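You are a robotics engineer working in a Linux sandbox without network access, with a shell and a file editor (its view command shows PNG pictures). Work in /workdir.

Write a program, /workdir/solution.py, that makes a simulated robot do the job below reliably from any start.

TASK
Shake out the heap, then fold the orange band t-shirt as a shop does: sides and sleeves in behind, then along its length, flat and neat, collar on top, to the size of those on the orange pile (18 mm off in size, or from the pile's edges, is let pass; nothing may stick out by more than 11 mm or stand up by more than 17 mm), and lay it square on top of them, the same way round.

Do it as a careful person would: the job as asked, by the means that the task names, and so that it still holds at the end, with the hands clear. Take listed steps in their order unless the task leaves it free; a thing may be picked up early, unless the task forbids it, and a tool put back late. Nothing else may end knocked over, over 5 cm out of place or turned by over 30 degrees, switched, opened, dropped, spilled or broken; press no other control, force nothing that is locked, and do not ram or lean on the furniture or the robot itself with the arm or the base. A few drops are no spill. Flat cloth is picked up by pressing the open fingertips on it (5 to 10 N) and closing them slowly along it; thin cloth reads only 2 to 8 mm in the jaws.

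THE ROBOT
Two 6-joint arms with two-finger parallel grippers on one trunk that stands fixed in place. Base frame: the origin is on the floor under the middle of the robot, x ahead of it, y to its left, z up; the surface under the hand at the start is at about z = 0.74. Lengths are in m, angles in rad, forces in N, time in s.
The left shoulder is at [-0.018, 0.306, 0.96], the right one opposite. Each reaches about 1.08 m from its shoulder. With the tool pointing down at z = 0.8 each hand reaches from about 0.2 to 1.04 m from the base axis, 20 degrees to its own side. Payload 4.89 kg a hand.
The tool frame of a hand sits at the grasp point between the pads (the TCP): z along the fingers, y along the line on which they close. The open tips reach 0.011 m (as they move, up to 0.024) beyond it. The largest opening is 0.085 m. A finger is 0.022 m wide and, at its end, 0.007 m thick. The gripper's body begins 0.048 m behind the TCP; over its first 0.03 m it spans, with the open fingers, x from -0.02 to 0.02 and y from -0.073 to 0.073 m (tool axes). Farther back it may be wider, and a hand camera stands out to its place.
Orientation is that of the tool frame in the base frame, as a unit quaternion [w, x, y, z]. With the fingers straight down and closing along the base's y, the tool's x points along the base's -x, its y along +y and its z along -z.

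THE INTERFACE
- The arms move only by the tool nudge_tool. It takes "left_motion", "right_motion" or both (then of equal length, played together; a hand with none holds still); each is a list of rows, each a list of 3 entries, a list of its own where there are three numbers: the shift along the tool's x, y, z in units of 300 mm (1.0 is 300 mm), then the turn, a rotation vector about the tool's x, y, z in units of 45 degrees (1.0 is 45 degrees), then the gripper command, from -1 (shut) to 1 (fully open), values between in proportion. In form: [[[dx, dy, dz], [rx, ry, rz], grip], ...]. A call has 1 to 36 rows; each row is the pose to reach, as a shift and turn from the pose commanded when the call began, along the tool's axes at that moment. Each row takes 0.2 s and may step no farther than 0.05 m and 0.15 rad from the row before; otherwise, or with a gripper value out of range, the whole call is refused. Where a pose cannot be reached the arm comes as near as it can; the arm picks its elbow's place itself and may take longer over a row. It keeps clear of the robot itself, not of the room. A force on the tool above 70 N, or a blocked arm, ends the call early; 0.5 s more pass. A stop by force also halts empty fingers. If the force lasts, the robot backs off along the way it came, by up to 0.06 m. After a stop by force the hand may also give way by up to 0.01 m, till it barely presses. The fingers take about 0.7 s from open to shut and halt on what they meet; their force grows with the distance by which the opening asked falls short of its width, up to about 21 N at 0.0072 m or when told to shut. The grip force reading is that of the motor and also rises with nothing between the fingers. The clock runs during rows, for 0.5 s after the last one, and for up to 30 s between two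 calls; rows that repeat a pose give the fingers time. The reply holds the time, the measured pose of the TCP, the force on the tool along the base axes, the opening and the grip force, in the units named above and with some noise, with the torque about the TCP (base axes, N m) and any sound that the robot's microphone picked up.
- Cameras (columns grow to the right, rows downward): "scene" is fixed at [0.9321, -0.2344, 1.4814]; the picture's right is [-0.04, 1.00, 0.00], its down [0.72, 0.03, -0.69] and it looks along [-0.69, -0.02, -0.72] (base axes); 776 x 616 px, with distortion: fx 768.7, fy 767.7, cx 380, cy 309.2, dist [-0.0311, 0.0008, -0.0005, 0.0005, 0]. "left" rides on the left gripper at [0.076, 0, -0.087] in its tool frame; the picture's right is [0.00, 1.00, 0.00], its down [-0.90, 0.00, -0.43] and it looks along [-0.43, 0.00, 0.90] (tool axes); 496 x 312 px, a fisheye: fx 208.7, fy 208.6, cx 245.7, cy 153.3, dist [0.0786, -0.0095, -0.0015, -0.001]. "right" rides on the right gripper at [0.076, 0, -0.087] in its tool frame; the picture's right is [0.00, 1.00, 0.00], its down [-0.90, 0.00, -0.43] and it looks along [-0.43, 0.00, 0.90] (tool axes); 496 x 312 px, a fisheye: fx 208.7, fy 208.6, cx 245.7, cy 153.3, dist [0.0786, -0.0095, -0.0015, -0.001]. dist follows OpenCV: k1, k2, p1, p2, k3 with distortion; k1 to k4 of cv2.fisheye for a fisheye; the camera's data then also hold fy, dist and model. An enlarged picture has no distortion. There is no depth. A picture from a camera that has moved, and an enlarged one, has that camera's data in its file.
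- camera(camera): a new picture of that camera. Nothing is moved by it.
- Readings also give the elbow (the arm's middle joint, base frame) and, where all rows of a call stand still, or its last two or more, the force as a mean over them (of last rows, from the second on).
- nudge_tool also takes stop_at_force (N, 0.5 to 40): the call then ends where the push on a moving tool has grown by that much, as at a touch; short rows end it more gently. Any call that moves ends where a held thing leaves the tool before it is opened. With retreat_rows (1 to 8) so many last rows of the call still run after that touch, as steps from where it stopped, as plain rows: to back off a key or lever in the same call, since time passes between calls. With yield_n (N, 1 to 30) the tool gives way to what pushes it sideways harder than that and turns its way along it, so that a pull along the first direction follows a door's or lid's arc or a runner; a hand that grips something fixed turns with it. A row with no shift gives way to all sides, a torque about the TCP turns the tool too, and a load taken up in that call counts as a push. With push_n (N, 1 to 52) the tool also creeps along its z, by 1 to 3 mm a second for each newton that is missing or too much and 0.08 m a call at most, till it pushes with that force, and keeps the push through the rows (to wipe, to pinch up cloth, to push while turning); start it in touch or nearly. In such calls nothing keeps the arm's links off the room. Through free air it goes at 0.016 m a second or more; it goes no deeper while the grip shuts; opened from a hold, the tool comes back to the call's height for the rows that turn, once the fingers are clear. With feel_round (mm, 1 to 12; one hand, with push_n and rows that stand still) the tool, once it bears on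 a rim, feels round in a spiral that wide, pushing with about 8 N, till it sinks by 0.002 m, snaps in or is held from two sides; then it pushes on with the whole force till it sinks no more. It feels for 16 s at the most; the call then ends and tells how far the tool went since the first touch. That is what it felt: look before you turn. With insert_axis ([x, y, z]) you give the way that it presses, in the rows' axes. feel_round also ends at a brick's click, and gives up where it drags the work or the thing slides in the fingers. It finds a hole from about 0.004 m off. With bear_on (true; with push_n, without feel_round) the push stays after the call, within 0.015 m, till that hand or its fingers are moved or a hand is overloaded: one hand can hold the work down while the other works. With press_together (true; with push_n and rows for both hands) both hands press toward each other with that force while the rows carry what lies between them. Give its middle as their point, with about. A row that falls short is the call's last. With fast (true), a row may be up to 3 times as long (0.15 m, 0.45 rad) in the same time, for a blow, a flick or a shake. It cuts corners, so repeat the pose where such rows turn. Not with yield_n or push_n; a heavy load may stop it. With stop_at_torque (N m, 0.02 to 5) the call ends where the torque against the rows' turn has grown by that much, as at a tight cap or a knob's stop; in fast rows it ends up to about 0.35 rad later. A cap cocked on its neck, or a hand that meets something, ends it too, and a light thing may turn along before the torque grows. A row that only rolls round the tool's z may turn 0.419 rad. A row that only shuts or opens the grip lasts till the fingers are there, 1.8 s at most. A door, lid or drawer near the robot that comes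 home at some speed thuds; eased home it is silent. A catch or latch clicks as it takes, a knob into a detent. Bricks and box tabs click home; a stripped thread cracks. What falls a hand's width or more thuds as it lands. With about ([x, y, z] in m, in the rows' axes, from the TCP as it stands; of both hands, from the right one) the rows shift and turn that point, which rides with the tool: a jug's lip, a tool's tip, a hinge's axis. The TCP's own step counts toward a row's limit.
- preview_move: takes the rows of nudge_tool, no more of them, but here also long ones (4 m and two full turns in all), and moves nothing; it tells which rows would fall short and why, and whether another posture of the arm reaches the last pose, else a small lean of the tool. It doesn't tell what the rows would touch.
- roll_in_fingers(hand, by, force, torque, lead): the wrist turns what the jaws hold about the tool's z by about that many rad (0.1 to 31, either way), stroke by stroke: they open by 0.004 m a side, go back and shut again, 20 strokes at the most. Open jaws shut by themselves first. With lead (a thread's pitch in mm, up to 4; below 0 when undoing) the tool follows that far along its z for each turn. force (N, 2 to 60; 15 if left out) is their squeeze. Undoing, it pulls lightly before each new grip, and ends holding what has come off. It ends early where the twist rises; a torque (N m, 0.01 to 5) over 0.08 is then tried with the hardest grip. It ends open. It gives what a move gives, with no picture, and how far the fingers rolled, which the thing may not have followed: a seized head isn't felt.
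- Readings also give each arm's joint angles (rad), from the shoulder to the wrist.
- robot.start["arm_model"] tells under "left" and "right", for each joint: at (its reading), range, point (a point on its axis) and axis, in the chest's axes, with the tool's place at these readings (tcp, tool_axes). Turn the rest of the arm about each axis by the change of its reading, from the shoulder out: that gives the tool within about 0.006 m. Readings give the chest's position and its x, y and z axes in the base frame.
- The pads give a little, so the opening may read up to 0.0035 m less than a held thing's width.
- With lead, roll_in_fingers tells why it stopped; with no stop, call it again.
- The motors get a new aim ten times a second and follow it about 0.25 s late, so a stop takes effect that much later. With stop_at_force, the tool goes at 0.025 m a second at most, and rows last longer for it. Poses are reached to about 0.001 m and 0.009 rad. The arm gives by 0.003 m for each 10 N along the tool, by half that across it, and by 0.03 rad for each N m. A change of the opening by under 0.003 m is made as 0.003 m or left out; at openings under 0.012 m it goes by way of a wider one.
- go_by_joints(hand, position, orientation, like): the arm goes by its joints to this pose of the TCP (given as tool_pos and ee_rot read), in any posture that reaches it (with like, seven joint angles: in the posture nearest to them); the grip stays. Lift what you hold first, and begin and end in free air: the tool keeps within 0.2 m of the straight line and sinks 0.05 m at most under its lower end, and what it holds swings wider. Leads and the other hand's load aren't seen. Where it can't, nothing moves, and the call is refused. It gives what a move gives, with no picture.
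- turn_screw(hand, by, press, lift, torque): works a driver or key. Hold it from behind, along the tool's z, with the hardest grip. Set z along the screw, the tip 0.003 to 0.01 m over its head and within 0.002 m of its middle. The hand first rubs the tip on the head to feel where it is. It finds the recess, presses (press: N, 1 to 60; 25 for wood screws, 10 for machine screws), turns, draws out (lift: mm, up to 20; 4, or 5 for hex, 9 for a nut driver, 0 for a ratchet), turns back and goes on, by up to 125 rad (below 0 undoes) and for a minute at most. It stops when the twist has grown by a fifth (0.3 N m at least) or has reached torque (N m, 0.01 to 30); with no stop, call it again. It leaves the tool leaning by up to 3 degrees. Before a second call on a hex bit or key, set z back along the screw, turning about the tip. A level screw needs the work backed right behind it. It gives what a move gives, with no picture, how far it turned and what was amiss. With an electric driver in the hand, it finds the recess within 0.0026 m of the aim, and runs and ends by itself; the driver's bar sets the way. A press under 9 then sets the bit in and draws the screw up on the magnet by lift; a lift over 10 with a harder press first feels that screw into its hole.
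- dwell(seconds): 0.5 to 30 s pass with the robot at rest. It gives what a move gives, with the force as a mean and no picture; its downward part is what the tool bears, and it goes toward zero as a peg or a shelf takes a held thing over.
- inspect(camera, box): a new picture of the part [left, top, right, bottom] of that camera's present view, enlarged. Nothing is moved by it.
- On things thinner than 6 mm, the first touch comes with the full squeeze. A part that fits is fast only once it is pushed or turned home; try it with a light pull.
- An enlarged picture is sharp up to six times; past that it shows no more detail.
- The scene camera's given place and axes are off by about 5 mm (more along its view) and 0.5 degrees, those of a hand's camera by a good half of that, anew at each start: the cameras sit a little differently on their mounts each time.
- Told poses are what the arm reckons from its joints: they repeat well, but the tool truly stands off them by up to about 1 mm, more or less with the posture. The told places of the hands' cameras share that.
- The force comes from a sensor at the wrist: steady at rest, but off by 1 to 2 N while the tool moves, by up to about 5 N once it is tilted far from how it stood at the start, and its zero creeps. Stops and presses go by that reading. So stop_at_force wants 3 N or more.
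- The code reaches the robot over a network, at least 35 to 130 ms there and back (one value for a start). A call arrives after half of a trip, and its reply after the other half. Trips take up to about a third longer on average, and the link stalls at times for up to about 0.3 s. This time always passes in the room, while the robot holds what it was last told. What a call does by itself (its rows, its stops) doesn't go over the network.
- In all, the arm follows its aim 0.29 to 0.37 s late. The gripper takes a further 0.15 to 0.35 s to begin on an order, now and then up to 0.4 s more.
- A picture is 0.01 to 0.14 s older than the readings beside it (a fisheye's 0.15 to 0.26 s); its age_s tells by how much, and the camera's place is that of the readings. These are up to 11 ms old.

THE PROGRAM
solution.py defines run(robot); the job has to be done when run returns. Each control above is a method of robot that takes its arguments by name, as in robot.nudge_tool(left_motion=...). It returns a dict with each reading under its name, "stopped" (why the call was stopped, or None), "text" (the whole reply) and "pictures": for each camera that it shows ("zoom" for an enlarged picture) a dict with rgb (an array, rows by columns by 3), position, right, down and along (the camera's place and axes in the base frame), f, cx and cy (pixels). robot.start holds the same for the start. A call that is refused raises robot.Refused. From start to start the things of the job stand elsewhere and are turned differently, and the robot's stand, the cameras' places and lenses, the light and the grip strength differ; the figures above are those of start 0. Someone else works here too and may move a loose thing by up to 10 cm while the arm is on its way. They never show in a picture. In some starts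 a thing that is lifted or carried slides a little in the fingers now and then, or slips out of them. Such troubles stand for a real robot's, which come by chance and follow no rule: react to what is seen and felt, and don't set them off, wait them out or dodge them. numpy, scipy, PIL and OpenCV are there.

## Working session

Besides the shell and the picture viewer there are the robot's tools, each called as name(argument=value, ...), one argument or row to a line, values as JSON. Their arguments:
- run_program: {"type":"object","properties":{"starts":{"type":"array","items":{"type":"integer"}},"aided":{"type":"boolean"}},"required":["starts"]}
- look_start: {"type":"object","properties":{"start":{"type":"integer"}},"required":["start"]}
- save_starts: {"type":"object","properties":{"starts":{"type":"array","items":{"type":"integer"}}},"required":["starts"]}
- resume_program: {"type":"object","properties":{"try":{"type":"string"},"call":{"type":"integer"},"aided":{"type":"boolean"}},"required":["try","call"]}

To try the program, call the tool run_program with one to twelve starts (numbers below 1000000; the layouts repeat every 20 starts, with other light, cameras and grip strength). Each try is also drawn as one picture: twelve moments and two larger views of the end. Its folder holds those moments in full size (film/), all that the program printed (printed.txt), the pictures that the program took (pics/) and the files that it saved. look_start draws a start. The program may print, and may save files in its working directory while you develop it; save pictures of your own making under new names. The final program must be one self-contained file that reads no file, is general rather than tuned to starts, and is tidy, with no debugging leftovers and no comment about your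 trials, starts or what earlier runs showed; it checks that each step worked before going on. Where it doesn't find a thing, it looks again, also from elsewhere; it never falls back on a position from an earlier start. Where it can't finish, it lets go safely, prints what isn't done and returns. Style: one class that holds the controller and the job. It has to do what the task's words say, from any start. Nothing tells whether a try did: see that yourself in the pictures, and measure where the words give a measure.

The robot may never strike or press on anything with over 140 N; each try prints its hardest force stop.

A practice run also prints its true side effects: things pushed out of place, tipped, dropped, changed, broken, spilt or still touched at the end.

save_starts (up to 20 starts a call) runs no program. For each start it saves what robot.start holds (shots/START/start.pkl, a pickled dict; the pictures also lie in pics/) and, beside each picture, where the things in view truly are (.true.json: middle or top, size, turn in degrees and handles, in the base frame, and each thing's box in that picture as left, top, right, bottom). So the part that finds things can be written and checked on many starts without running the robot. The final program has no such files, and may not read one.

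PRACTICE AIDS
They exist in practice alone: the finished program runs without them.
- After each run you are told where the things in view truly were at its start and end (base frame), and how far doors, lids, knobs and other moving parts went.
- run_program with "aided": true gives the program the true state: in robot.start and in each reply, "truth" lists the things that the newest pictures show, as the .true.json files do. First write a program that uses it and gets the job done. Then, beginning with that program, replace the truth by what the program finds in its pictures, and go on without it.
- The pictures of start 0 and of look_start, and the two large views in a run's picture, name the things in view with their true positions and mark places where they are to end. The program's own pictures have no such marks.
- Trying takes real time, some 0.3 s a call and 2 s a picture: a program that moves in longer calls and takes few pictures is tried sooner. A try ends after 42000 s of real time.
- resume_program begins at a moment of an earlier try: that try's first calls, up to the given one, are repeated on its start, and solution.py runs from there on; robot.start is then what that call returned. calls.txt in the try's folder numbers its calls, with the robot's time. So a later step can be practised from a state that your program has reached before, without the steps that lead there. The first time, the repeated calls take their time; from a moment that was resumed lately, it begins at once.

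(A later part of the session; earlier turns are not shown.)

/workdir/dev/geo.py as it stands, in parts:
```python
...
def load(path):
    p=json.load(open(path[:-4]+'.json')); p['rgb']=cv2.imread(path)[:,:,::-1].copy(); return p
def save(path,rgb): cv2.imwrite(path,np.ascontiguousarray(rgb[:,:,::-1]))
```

View /workdir/dev/o.png

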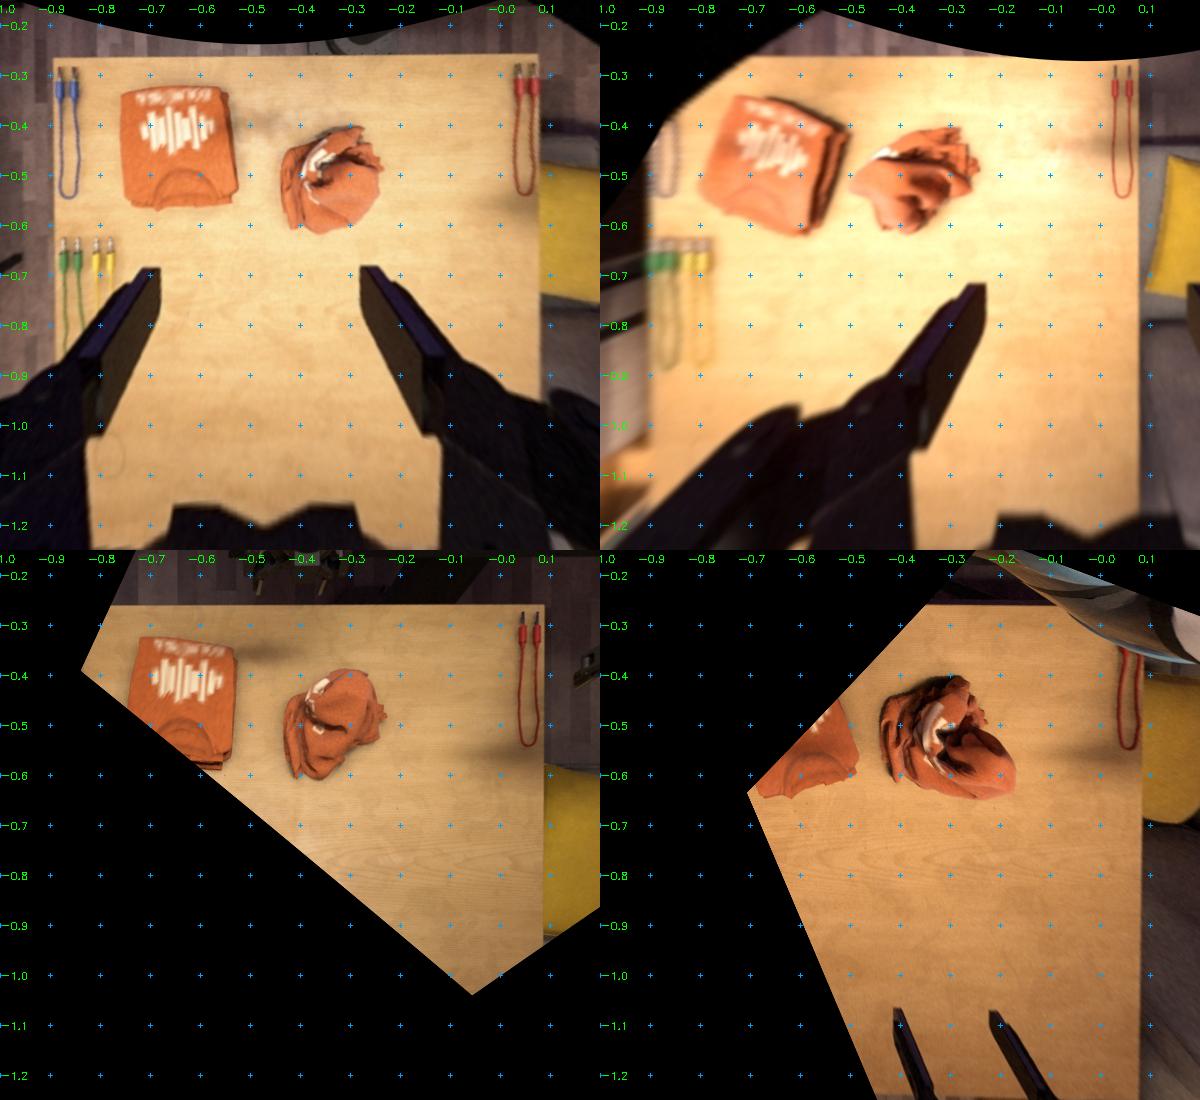

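```bash
cd /workdir; cat > dev/base.py <<'EOF'
import time, pickle
import numpy as np, cv2
from scipy.spatial.transform import Rotation as Rot, Slerp

DOWN = np.diag([-1.0, 1.0, -1.0])
def tool(yaw=0.0, lean=(0, 0, 0)):
    """fingers down, turned by yaw (deg) about base z, then leaned by a base-frame rotation vector (deg)"""
    return Rot.from_rotvec(np.radians(lean)).as_matrix() @ Rot.from_euler('z', yaw, degrees=True).as_matrix() @ DOWN

class Base:
    def __init__(s, robot):
        s.r = robot; s.last = robot.start; s.t0 = time.time()
        s.grip = {h: (1.0 if robot.start[h + '_grip_width'] > 0.075 else -1.0 if robot.start[h + '_grip_width'] < 0.012 else robot.start[h + '_grip_width'] / 0.0425 - 1) for h in ('left', 'right')}
        s.n = 0
    def pos(s, h): return np.array(s.last[h + '_tool_pos'], float)
    def rot(s, h):
        w, x, y, z = s.last[h + '_ee_rot']; return Rot.from_quat([x, y, z, w]).as_matrix()
    def note(s, rep, tag=''):
        if 'left_tool_pos' in rep: s.last = rep
        r = s.last
        print(f"[{time.time()-s.t0:6.1f}s] t={r['time']:.1f} {tag} stop={rep.get('stopped')}", ' | '.join(f"{h[0]} {np.round(r[h+'_tool_pos'],3).tolist()} F{r[h+'_wrist_force']} w{r[h+'_grip_width']}" for h in ('left', 'right')), flush=True)
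        extra = [l for l in rep['text'].split('\n') if not l.startswith(('left_', 'right_', 'time', 'chest'))]
        if extra: print('    ', extra)
        for t in rep.get('truth', []) or []:
            if 'band' in t['name'] and tag.startswith('pic'): print('    ', {k: v for k, v in t.items() if k not in ('name', 'box')})
        return rep
    def rows(s, h, poses):
        p0, R0 = s.pos(h), s.rot(h)
        return [[(R0.T @ (np.asarray(p) - p0) / 0.3).tolist(), (Rot.from_matrix(R0.T @ R).as_rotvec() / (np.pi / 4)).tolist(), float(g)] for p, R, g in poses]
    def play(s, paths, tag='', **kw):
        n = max(len(p) for p in paths.values())
        paths = {h: list(p) + [p[-1]] * (n - len(p)) for h, p in paths.items()}
        for i in range(0, n, 36):
            rep = s.note(s.r.nudge_tool(**{h + '_motion': s.rows(h, p[i:i + 36]) for h, p in paths.items()}, **kw), tag)
            for h, p in paths.items(): s.grip[h] = p[i:i + 36][-1][2]
            if rep['stopped']: break
        return rep
    def plan(s, ways, step=0.045, turn=0.135):
        """ways: {hand: [(p, R or None, g or None), ...]} equal length"""
        cur = {h: (s.pos(h), s.rot(h), s.grip[h]) for h in ways}; out = {h: [] for h in ways}
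        for k in range(len(next(iter(ways.values())))):
            nxt = {}; n = 1
            for h in ways:
                w = tuple(ways[h][k]) + (None,) * (3 - len(ways[h][k]))
                nxt[h] = (cur[h][0] if w[0] is None else np.asarray(w[0], float), cur[h][1] if w[1] is None else w[1], cur[h][2] if w[2] is None else w[2])
                n = max(n, np.linalg.norm(nxt[h][0] - cur[h][0]) / step, Rot.from_matrix(cur[h][1].T @ nxt[h][1]).magnitude() / turn)
            n = int(np.ceil(n))
            for h in ways:
                rv = Rot.from_matrix(cur[h][1].T @ nxt[h][1]).as_rotvec()
                for i in range(1, n + 1):
                    a = i / n
                    out[h].append((cur[h][0] + a * (nxt[h][0] - cur[h][0]), cur[h][1] @ Rot.from_rotvec(a * rv).as_matrix(), cur[h][2] + a * (nxt[h][2] - cur[h][2])))
            cur = nxt
        return out
    def go(s, left=None, right=None, step=0.045, turn=0.135, tag='go', **kw):
        ways = {h: (w if isinstance(w, list) else [w]) for h, w in (('left', left), ('right', right)) if w is not None}
        return s.play(s.plan(ways, step, turn), tag, **kw)
    def pic(s, cam, box=None):
        rep = s.r.camera(camera=cam) if box is None else s.r.inspect(camera=cam, box=list(box))
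        s.note(rep, 'pic ' + cam)
        return rep['pictures'][cam if box is None else 'zoom']
EOF
cat > dev/mk.sh <<'EOF'
#!/bin/bash
cd /workdir; cat dev/base.py "$@" > solution.py; python3 -m py_compile solution.py; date
EOF
chmod +x dev/mk.sh
cat > dev/e1.py <<'EOF'
def run(robot):
    b = Base(robot)
    c = np.array([0.519, -0.33])
    b.go(right=((c[0], c[1], 0.95), tool(0)), left=((0.5, 0.1, 1.1), tool(0)))
    b.pic('right'); b.pic('right', (124, 78, 372, 234))
    b.go(right=((c[0], c[1], 0.82),))
    b.go(right=((c[0], c[1], 0.78),), stop_at_force=5)
    b.go(right=(None, None, -1))
    b.go(right=((0.58, -0.25, 1.45),))
    b.pic('scene')
    b.go(left=((0.55, 0.2, 1.1), tool(-90, (0, 0, 0)), 1))
    b.go(left=((0.55, 0.2, 1.1), tool(-90, (-100, 0, 0)), 1))
    b.pic('left'); b.pic('left', (0, 0, 496, 312))
EOF
dev/mk.sh dev/e1.py; python3 -c "import mujoco; print(mujoco.__version__)"
```

```text
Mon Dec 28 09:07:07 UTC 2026
3.10.0
```

run_program(
  starts=[0],
  aided=true,
)

```text
start 0: the program ran to its end; ended at 20 s after 12 calls; force stops 0; side effects: kid tee is still touched; picture: runs/002_start0/film.png
truly, at the start (base frame, m): orange band t-shirt middle [0.519, -0.33, 0.775], its own corners (two of the hem, then the upper outer ends) [[0.438, -0.325, 0.742], [0.514, -0.307, 0.741], [0.536, -0.428, 0.741], [0.458, -0.257, 0.743]], the middle of its top edge [0.61, -0.382, 0.741], 17% lying open; folded orange t-shirt middle [0.42, -0.708, 0.771], turned -90.0 degrees; folded orange t-shirt middle [0.429, -0.705, 0.75], turned -93.0 degrees; red patch lead middle [0.45, 0.046, 0.743]; red patch plug middle [0.317, 0.031, 0.747], turned -100.0 degrees; red patch plug middle [0.317, 0.059, 0.747], turned -134.0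 degrees; yellow patch plug middle [0.657, -0.781, 0.747], turned -101.0 degrees
truly, at the end (base frame, m): orange band t-shirt middle [0.587, -0.255, 1.348], its own corners (two of the hem, then the upper outer ends) [[0.532, -0.263, 1.238], [0.575, -0.252, 1.326], [0.629, -0.29, 1.287], [0.574, -0.232, 1.184]], the middle of its top edge [0.691, -0.286, 1.33], 12% lying open; red patch lead middle [0.45, 0.046, 0.743]; red patch plug middle [0.317, 0.059, 0.747], turned -134.0 degrees
3 | r [0.519, -0.331, 0.783] F[0.6, -0.7, 7.7] w0.0205
     ["right joints allow a turn about the tool's z of: [3.142, -2.967]"]
[ 402.1s] t=12.9 go stop=None l [0.5, 0.1, 1.101] F[-0.3, -0.1, 0.3] w0.0853 | r [0.581, -0.255, 1.414] F[0.7, 0.2, -0.9] w0.0192
     ['right hand out of reach, approached as far as the arm can: row 15 (row 15: joint 3 at its end (1 is at the shoulder); short by 0.034 m and 0.0 rad)', "right joints allow a turn about the tool's z of: [2.967, -2.967]"]
[ 410.5s] t=12.9 pic scene stop=None l [0.5, 0.1, 1.101] F[-0.3, -0.1, 0.3] w0.0853 | r [0.581, -0.255, 1.414] F[0.7, 0.2, -0.9] w0.0192
     ['taken']
     {'centre': [0.587, -0.256, 1.348], 'corners': [[0.48, -0.25, 1.292], [0.519, -0.306, 1.261], [0.692, -0.301, 1.338], [0.656, -0.191, 1.295]], 'top_z': 1.45, 'own_corners': [[0.533, -0.265, 1.238], [0.575, -0.252, 1.327], [0.629, -0.29, 1.288], [0.575, -0.231, 1.184]], 'lies_open': 0.12, 'neck': [0.691, -0.286, 1.331]}
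[ 513.8s] t=16.3 go stop=None l [0.55, 0.2, 1.1] F[-0.2, -0.2, 0.2] w0.0853 | r [0.581, -0.255, 1.414] F[0.8, 0.2, -0.9] w0.0192
     ["left joints allow a turn about the tool's z of: [1.571, -4.363]"]
[ 612.6s] t=19.5 go stop=None l [0.551, 0.2, 1.1] F[0.5, -0.2, 3.2] w0.0853 | r [0.581, -0.255, 1.414] F[0.4, 0.1, -0.4] w0.0192
     ['left hand out of reach, approached as far as the arm can: row 12 (row 12: joint 6 at its end (1 is at the shoulder); short by 0.0 m and 0.07 rad)', "left joints allow a turn about the tool's z of: [0.0, -6.109]"]
[ 617.9s] t=19.5 pic left stop=None l [0.551, 0.2, 1.1] F[0.5, -0.2, 3.2] w0.0853 | r [0.581, -0.255, 1.414] F[0.4, 0.1, -0.4] w0.0192
     ['taken']
     {'centre': [0.587, -0.255, 1.348], 'corners': [[0.481, -0.249, 1.292], [0.52, -0.304, 1.26], [0.694, -0.299, 1.338], [0.655, -0.19, 1.295]], 'top_z': 1.45, 'own_corners': [[0.533, -0.263, 1.238], [0.576, -0.252, 1.327], [0.629, -0.289, 1.287], [0.577, -0.234, 1.184]], 'lies_open': 0.11, 'neck': [0.692, -0.284, 1.33]}
[ 622.0s] t=19.5 pic left stop=None l [0.551, 0.2, 1.1] F[0.5, -0.2, 3.2] w0.0853 | r [0.581, -0.255, 1.414] F[0.4, 0.1, -0.4] w0.0192
     ['0.55 times; it has an f, cx and cy of its own']
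     {'centre': [0.587, -0.255, 1.348], 'corners': [[0.48, -0.25, 1.292], [0.518, -0.305, 1.261], [0.693, -0.301, 1.338], [0.655, -0.19, 1.295]], 'top_z': 1.45, 'own_corners': [[0.531, -0.263, 1.238], [0.575, -0.252, 1.326], [0.629, -0.289, 1.287], [0.574, -0.232, 1.184]], 'lies_open': 0.12, 'neck': [0.691, -0.286, 1.33]}
```

```bash
cd /workdir; ls -R runs/002_start0; cat runs/002_start0/printed.txt | cut -c1-260 | head -30; cat runs/002_start0/calls.txt | cut -c1-200
```

```text
runs/002_start0:
calls.txt
film
film.png
pics
printed.txt
solution.py

runs/002_start0/film:
00_0s.png
01_0s.png
02_6s.png
03_6s.png
04_13s.png
05_13s.png
06_13s.png
07_13s.png
08_19s.png
09_19s.png
10_20s.png
11_20s.png

runs/002_start0/pics:
000_left.json
000_left.png
000_right.json
000_right.png
000_scene.json
000_scene.png
002_right.json
002_right.png
003_zoom.json
003_zoom.png
010_scene.json
010_scene.png
014_left.json
014_left.png
015_zoom.json
015_zoom.png
[   4.0s] t=1.8 go stop=None l [0.5, 0.1, 1.101] F[0.1, -0.3, 0.1] w0.0853 | r [0.519, -0.329, 0.95] F[0.6, 0.3, 0.9] w0.0853
     ["left joints allow a turn about the tool's z of: [3.316, -2.618]", "right joints allow a turn about the tool's z of: [3.142, -2.967]"]
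[   5.9s] t=1.8 pic right stop=None l [0.5, 0.1, 1.101] F[0.1, -0.3, 0.1] w0.0853 | r [0.519, -0.329, 0.95] F[0.6, 0.3, 0.9] w0.0853
     ['taken']
     {'centre': [0.519, -0.33, 0.775], 'corners': [[0.411, -0.262, 0.744], [0.491, -0.43, 0.746], [0.617, -0.395, 0.75], [0.557, -0.245, 0.75]], 'top_z': 0.868, 'own_corners': [[0.438, -0.325, 0.742], [0.514, -0.307, 0.741], [0.536, -0.428, 0.741], [0.458, -0.
[   8.0s] t=1.8 pic right stop=None l [0.5, 0.1, 1.101] F[0.1, -0.3, 0.1] w0.0853 | r [0.519, -0.329, 0.95] F[0.6, 0.3, 0.9] w0.0853
     ['1.73 times; it has an f, cx and cy of its own']
     {'centre': [0.519, -0.33, 0.775], 'corners': [[0.411, -0.262, 0.744], [0.491, -0.43, 0.746], [0.617, -0.395, 0.75], [0.557, -0.245, 0.75]], 'top_z': 0.868, 'own_corners': [[0.438, -0.325, 0.742], [0.514, -0.307, 0.741], [0.536, -0.428, 0.741], [0.458, -0.
[  20.0s] t=3.4 go stop=None l [0.5, 0.1, 1.101] F[0.3, 0.0, 0.1] w0.0853 | r [0.519, -0.33, 0.82] F[0.9, 0.3, 1.1] w0.0853
     ["right joints allow a turn about the tool's z of: [3.142, -2.967]"]
[ 101.3s] t=5.8 go stop=None l [0.5, 0.1, 1.101] F[0.2, -0.1, 0.3] w0.0853 | r [0.519, -0.33, 0.781] F[0.1, 0.4, 3.7] w0.0853
     ["right joints allow a turn about the tool's z of: [3.142, -2.967]"]
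[ 240.9s] t=8.7 go stop=None l [0.5, 0.1, 1.101] F[0.3, -0.1, 0.2] w0.0853 | r [0.519, -0.331, 0.783] F[0.6, -0.7, 7.7] w0.0205
     ["right joints allow a turn about the tool's z of: [3.142, -2.967]"]
[ 402.1s] t=12.9 go stop=None l [0.5, 0.1, 1.101] F[-0.3, -0.1, 0.3] w0.0853 | r [0.581, -0.255, 1.414] F[0.7, 0.2, -0.9] w0.0192
     ['right hand out of reach, approached as far as the arm can: row 15 (row 15: joint 3 at its end (1 is at the shoulder); short by 0.034 m and 0.0 rad)', "right joints allow a turn about the tool's z of: [2.967, -2.967]"]
[ 410.5s] t=12.9 pic scene stop=None l [0.5, 0.1, 1.101] F[-0.3, -0.1, 0.3] w0.0853 | r [0.581, -0.255, 1.414] F[0.7, 0.2, -0.9] w0.0192
     ['taken']
     {'centre': [0.587, -0.256, 1.348], 'corners': [[0.48, -0.25, 1.292], [0.519, -0.306, 1.261], [0.692, -0.301, 1.338], [0.656, -0.191, 1.295]], 'top_z': 1.45, 'own_corners': [[0.533, -0.265, 1.238], [0.575, -0.252, 1.327], [0.629, -0.29, 1.288], [0.575, -0.
[ 513.8s] t=16.3 go stop=None l [0.55, 0.2, 1.1] F[-0.2, -0.2, 0.2] w0.0853 | r [0.581, -0.255, 1.414] F[0.8, 0.2, -0.9] w0.0192
     ["left joints allow a turn about the tool's z of: [1.571, -4.363]"]
[ 612.6s] t=19.5 go stop=None l [0.551, 0.2, 1.1] F[0.5, -0.2, 3.2] w0.0853 | r [0.581, -0.255, 1.414] F[0.4, 0.1, -0.4] w0.0192
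     ['left hand out of reach, approached as far as the arm can: row 12 (row 12: joint 6 at its end (1 is at the shoulder); short by 0.0 m and 0.07 rad)', "left joints allow a turn about the tool's z of: [0.0, -6.109]"]
[ 617.9s] t=19.5 pic left stop=None l [0.551, 0.2, 1.1] F[0.5, -0.2, 3.2] w0.0853 | r [0.581, -0.255, 1.414] F[0.4, 0.1, -0.4] w0.0192
     ['taken']
     {'centre': [0.587, -0.255, 1.348], 'corners': [[0.481, -0.249, 1.292], [0.52, -0.304, 1.26], [0.694, -0.299, 1.338], [0.655, -0.19, 1.295]], 'top_z': 1.45, 'own_corners': [[0.533, -0.263, 1.238], [0.576, -0.252, 1.327], [0.629, -0.289, 1.287], [0.577, -0.
[ 622.0s] t=19.5 pic left stop=None l [0.551, 0.2, 1.1] F[0.5, -0.2, 3.2] w0.0853 | r [0.581, -0.255, 1.414] F[0.4, 0.1, -0.4] w0.0192
     ['0.55 times; it has an f, cx and cy of its own']
     {'centre': [0.587, -0.255, 1.348], 'corners': [[0.48, -0.25, 1.292], [0.518, -0.305, 1.261], [0.693, -0.301, 1.338], [0.655, -0.19, 1.295]], 'top_z': 1.45, 'own_corners': [[0.531, -0.263, 1.238], [0.575, -0.252, 1.326], [0.629, -0.289, 1.287], [0.574, -0.
1 1.8 s nudge_tool
2 1.9 s camera
3 2.0 s inspect
4 3.4 s nudge_tool
5 5.8 s nudge_tool
6 8.7 s nudge_tool
7 12.9 s nudge_tool
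8 13.1 s camera
9 16.3 s nudge_tool
10 19.5 s nudge_tool
11 19.5 s camera
12 19.6 s inspect
```

View /workdir/runs/002_start0/film.png

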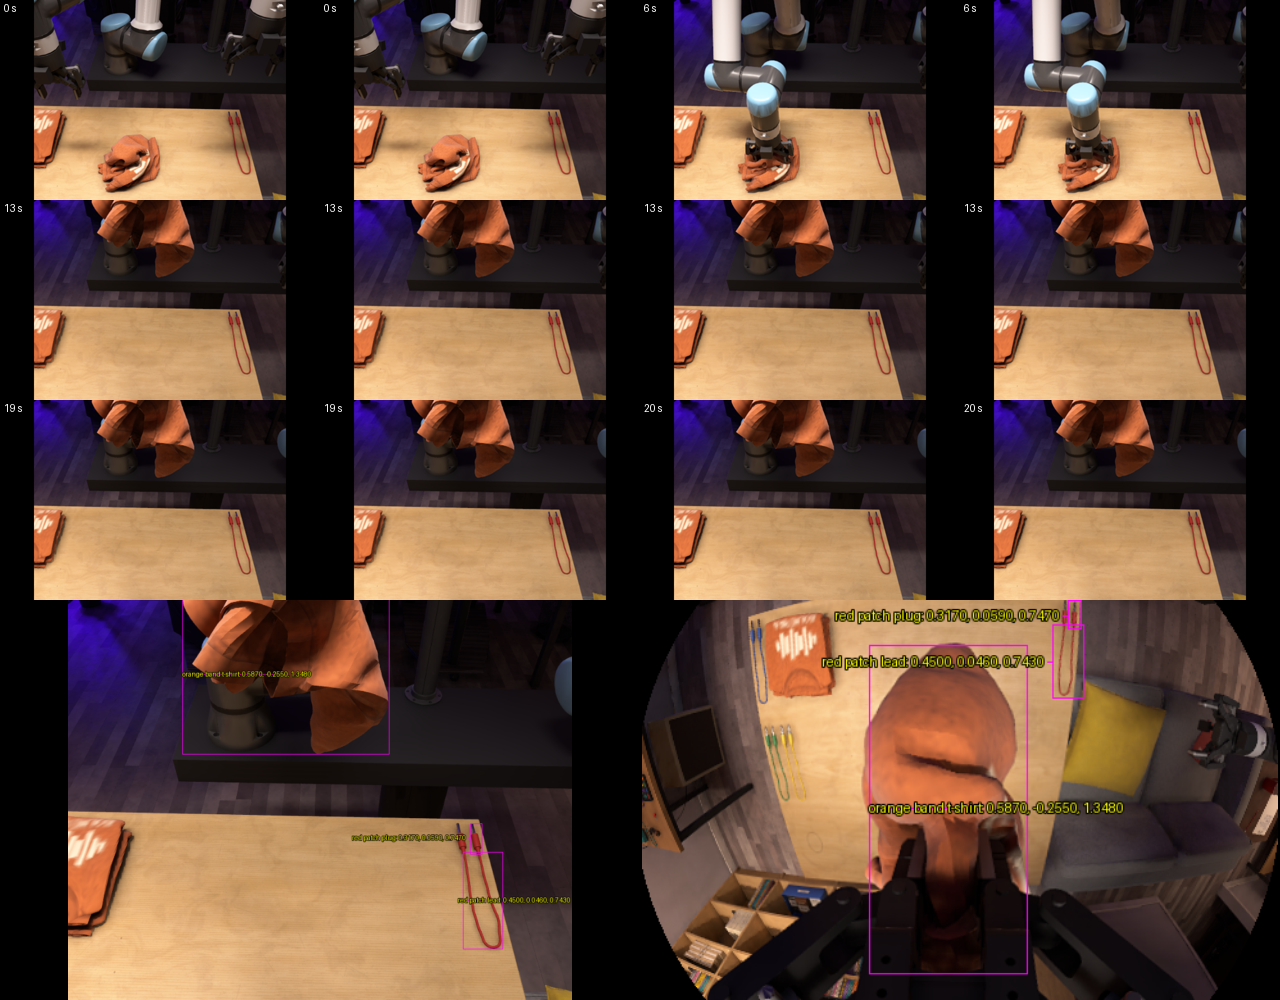

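```bash
cd /workdir/dev; python3 -c "
from geo import *
a=load('../runs/002_start0/pics/003_zoom.png'); b=load('../runs/002_start0/pics/015_zoom.png'); c=load('../runs/002_start0/pics/014_left.png')
for p in (a,b): print({k:(v.shape if k=='rgb' else v) for k,v in p.items()})
H=max(a['rgb'].shape[0],b['rgb'].shape[0])
pad=lambda im: np.pad(im,((0,H-im.shape[0]),(0,0),(0,0)))
save('o.png',np.hstack([pad(a['rgb']),pad(b['rgb']),pad(c['rgb'])]))
"
```

```text
{'position': [0.4424, -0.3302, 1.0357], 'right': [-0.0035, 1.0, -0.0028], 'down': [0.9023, 0.0045, 0.4311], 'along': [0.4311, -0.001, -0.9023], 'f': 361.8, 'cx': 242.2, 'cy': 242.0, 'age_s': 0.203, 'rgb': (496, 496, 3)}
{'position': [0.5491, 0.2895, 1.0271], 'right': [1.0, 0.0037, 0.0051], 'down': [-0.0062, 0.404, 0.9147], 'along': [0.0013, -0.9147, 0.4041], 'f': 115.7, 'cx': 247.8, 'cy': 247.8, 'age_s': 0.211, 'rgb': (496, 496, 3)}
```

View /workdir/dev/o.png

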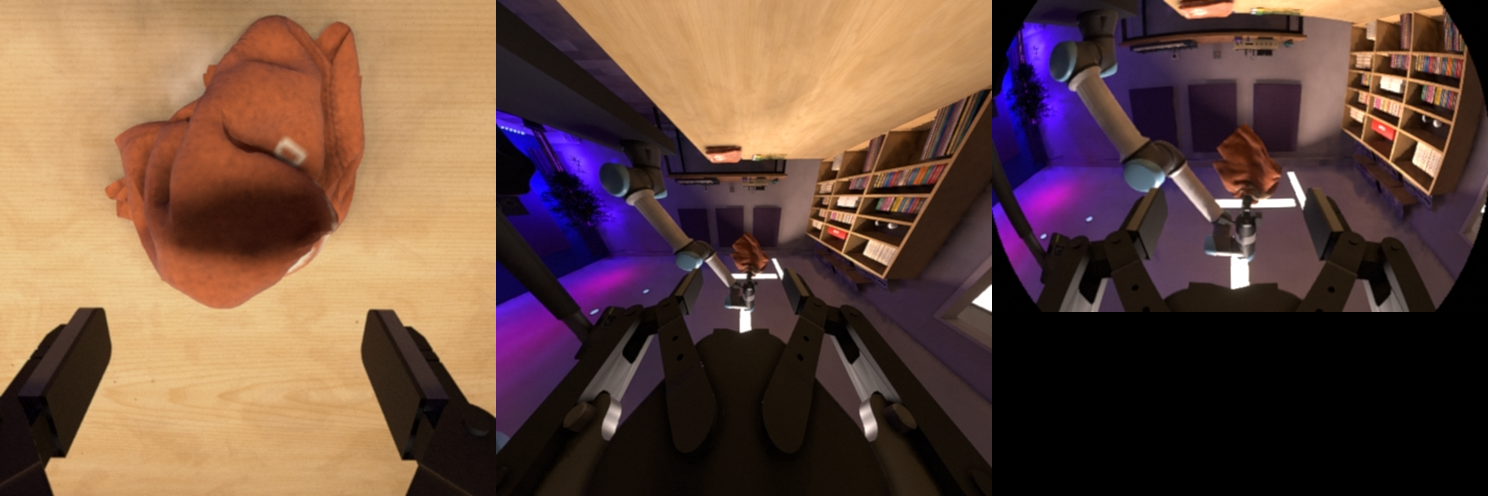

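```bash
cd /workdir/dev; python3 -c "
from geo import *
a=load('../runs/002_start0/pics/010_scene.png')['rgb'][:260,150:530]
a=(255*(a/255.)**0.7).astype(np.uint8)
b=load('../shots/6/pics/000_scene.png')['rgb'][290:550,0:400]
save('o.png',cv2.resize(np.hstack([a,b]),None,fx=2.2,fy=2.2,interpolation=cv2.INTER_CUBIC))
"
```

```text
(no output)
```

View /workdir/dev/o.png

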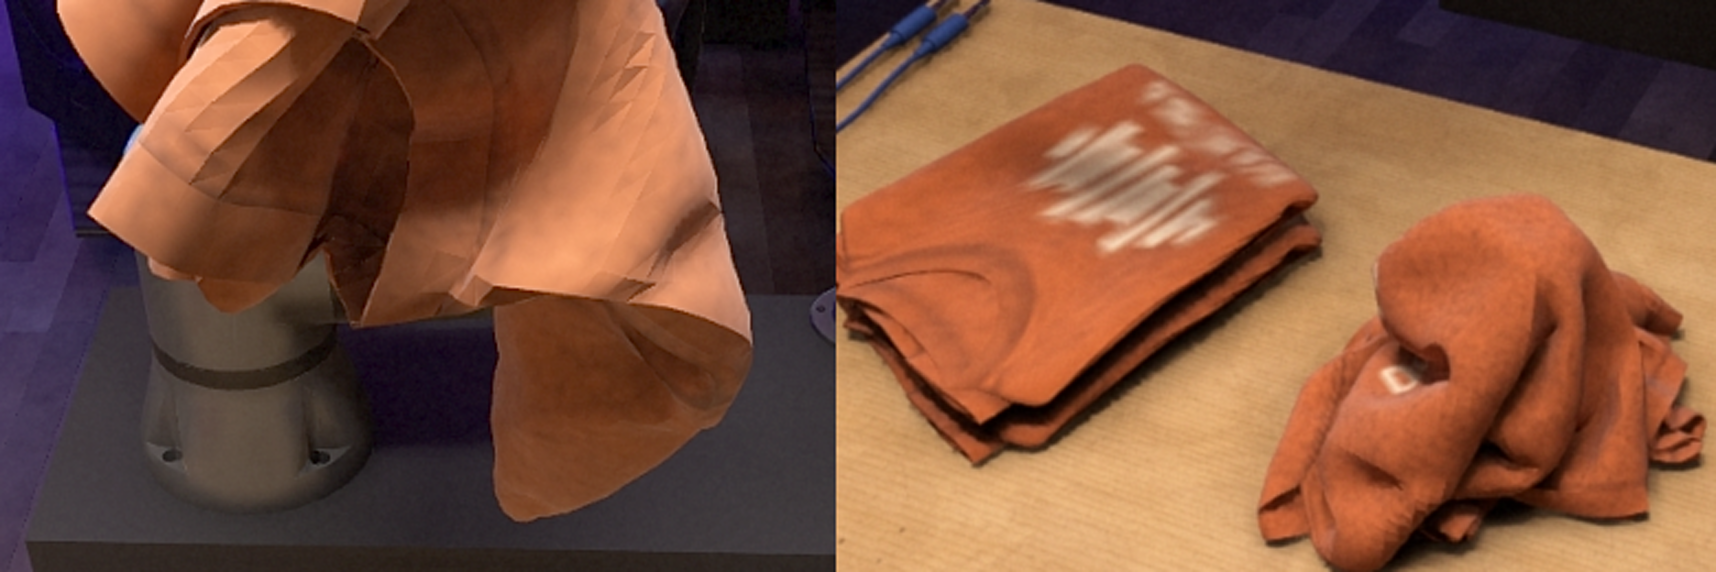

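```bash
cd /workdir; cat > dev/e2.py <<'EOF'
def run(robot):
    import os
    b = Base(robot)
    print('begin', time.time(), os.getcwd(), os.cpu_count())
    b.go(right=((0.53, -0.64, 1.06), tool(0, (0, 25, 0))), left=((0.45, 0.1, 1.1), tool(0)))
    b.pic('right'); b.pic('right', (138, 43, 358, 263))
    b.go(right=((0.58, -0.33, 1.06), tool(0, (0, 25, 0))))
    b.pic('right'); b.pic('right', (138, 43, 358, 263))
    b.go(right=((0.51, -0.34, 0.84), tool(0)))
    b.go(right=((0.51, -0.34, 0.825), tool(0)))
    print('end', time.time())
EOF
dev/mk.sh dev/e2.py
```

```text
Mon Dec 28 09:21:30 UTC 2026
```

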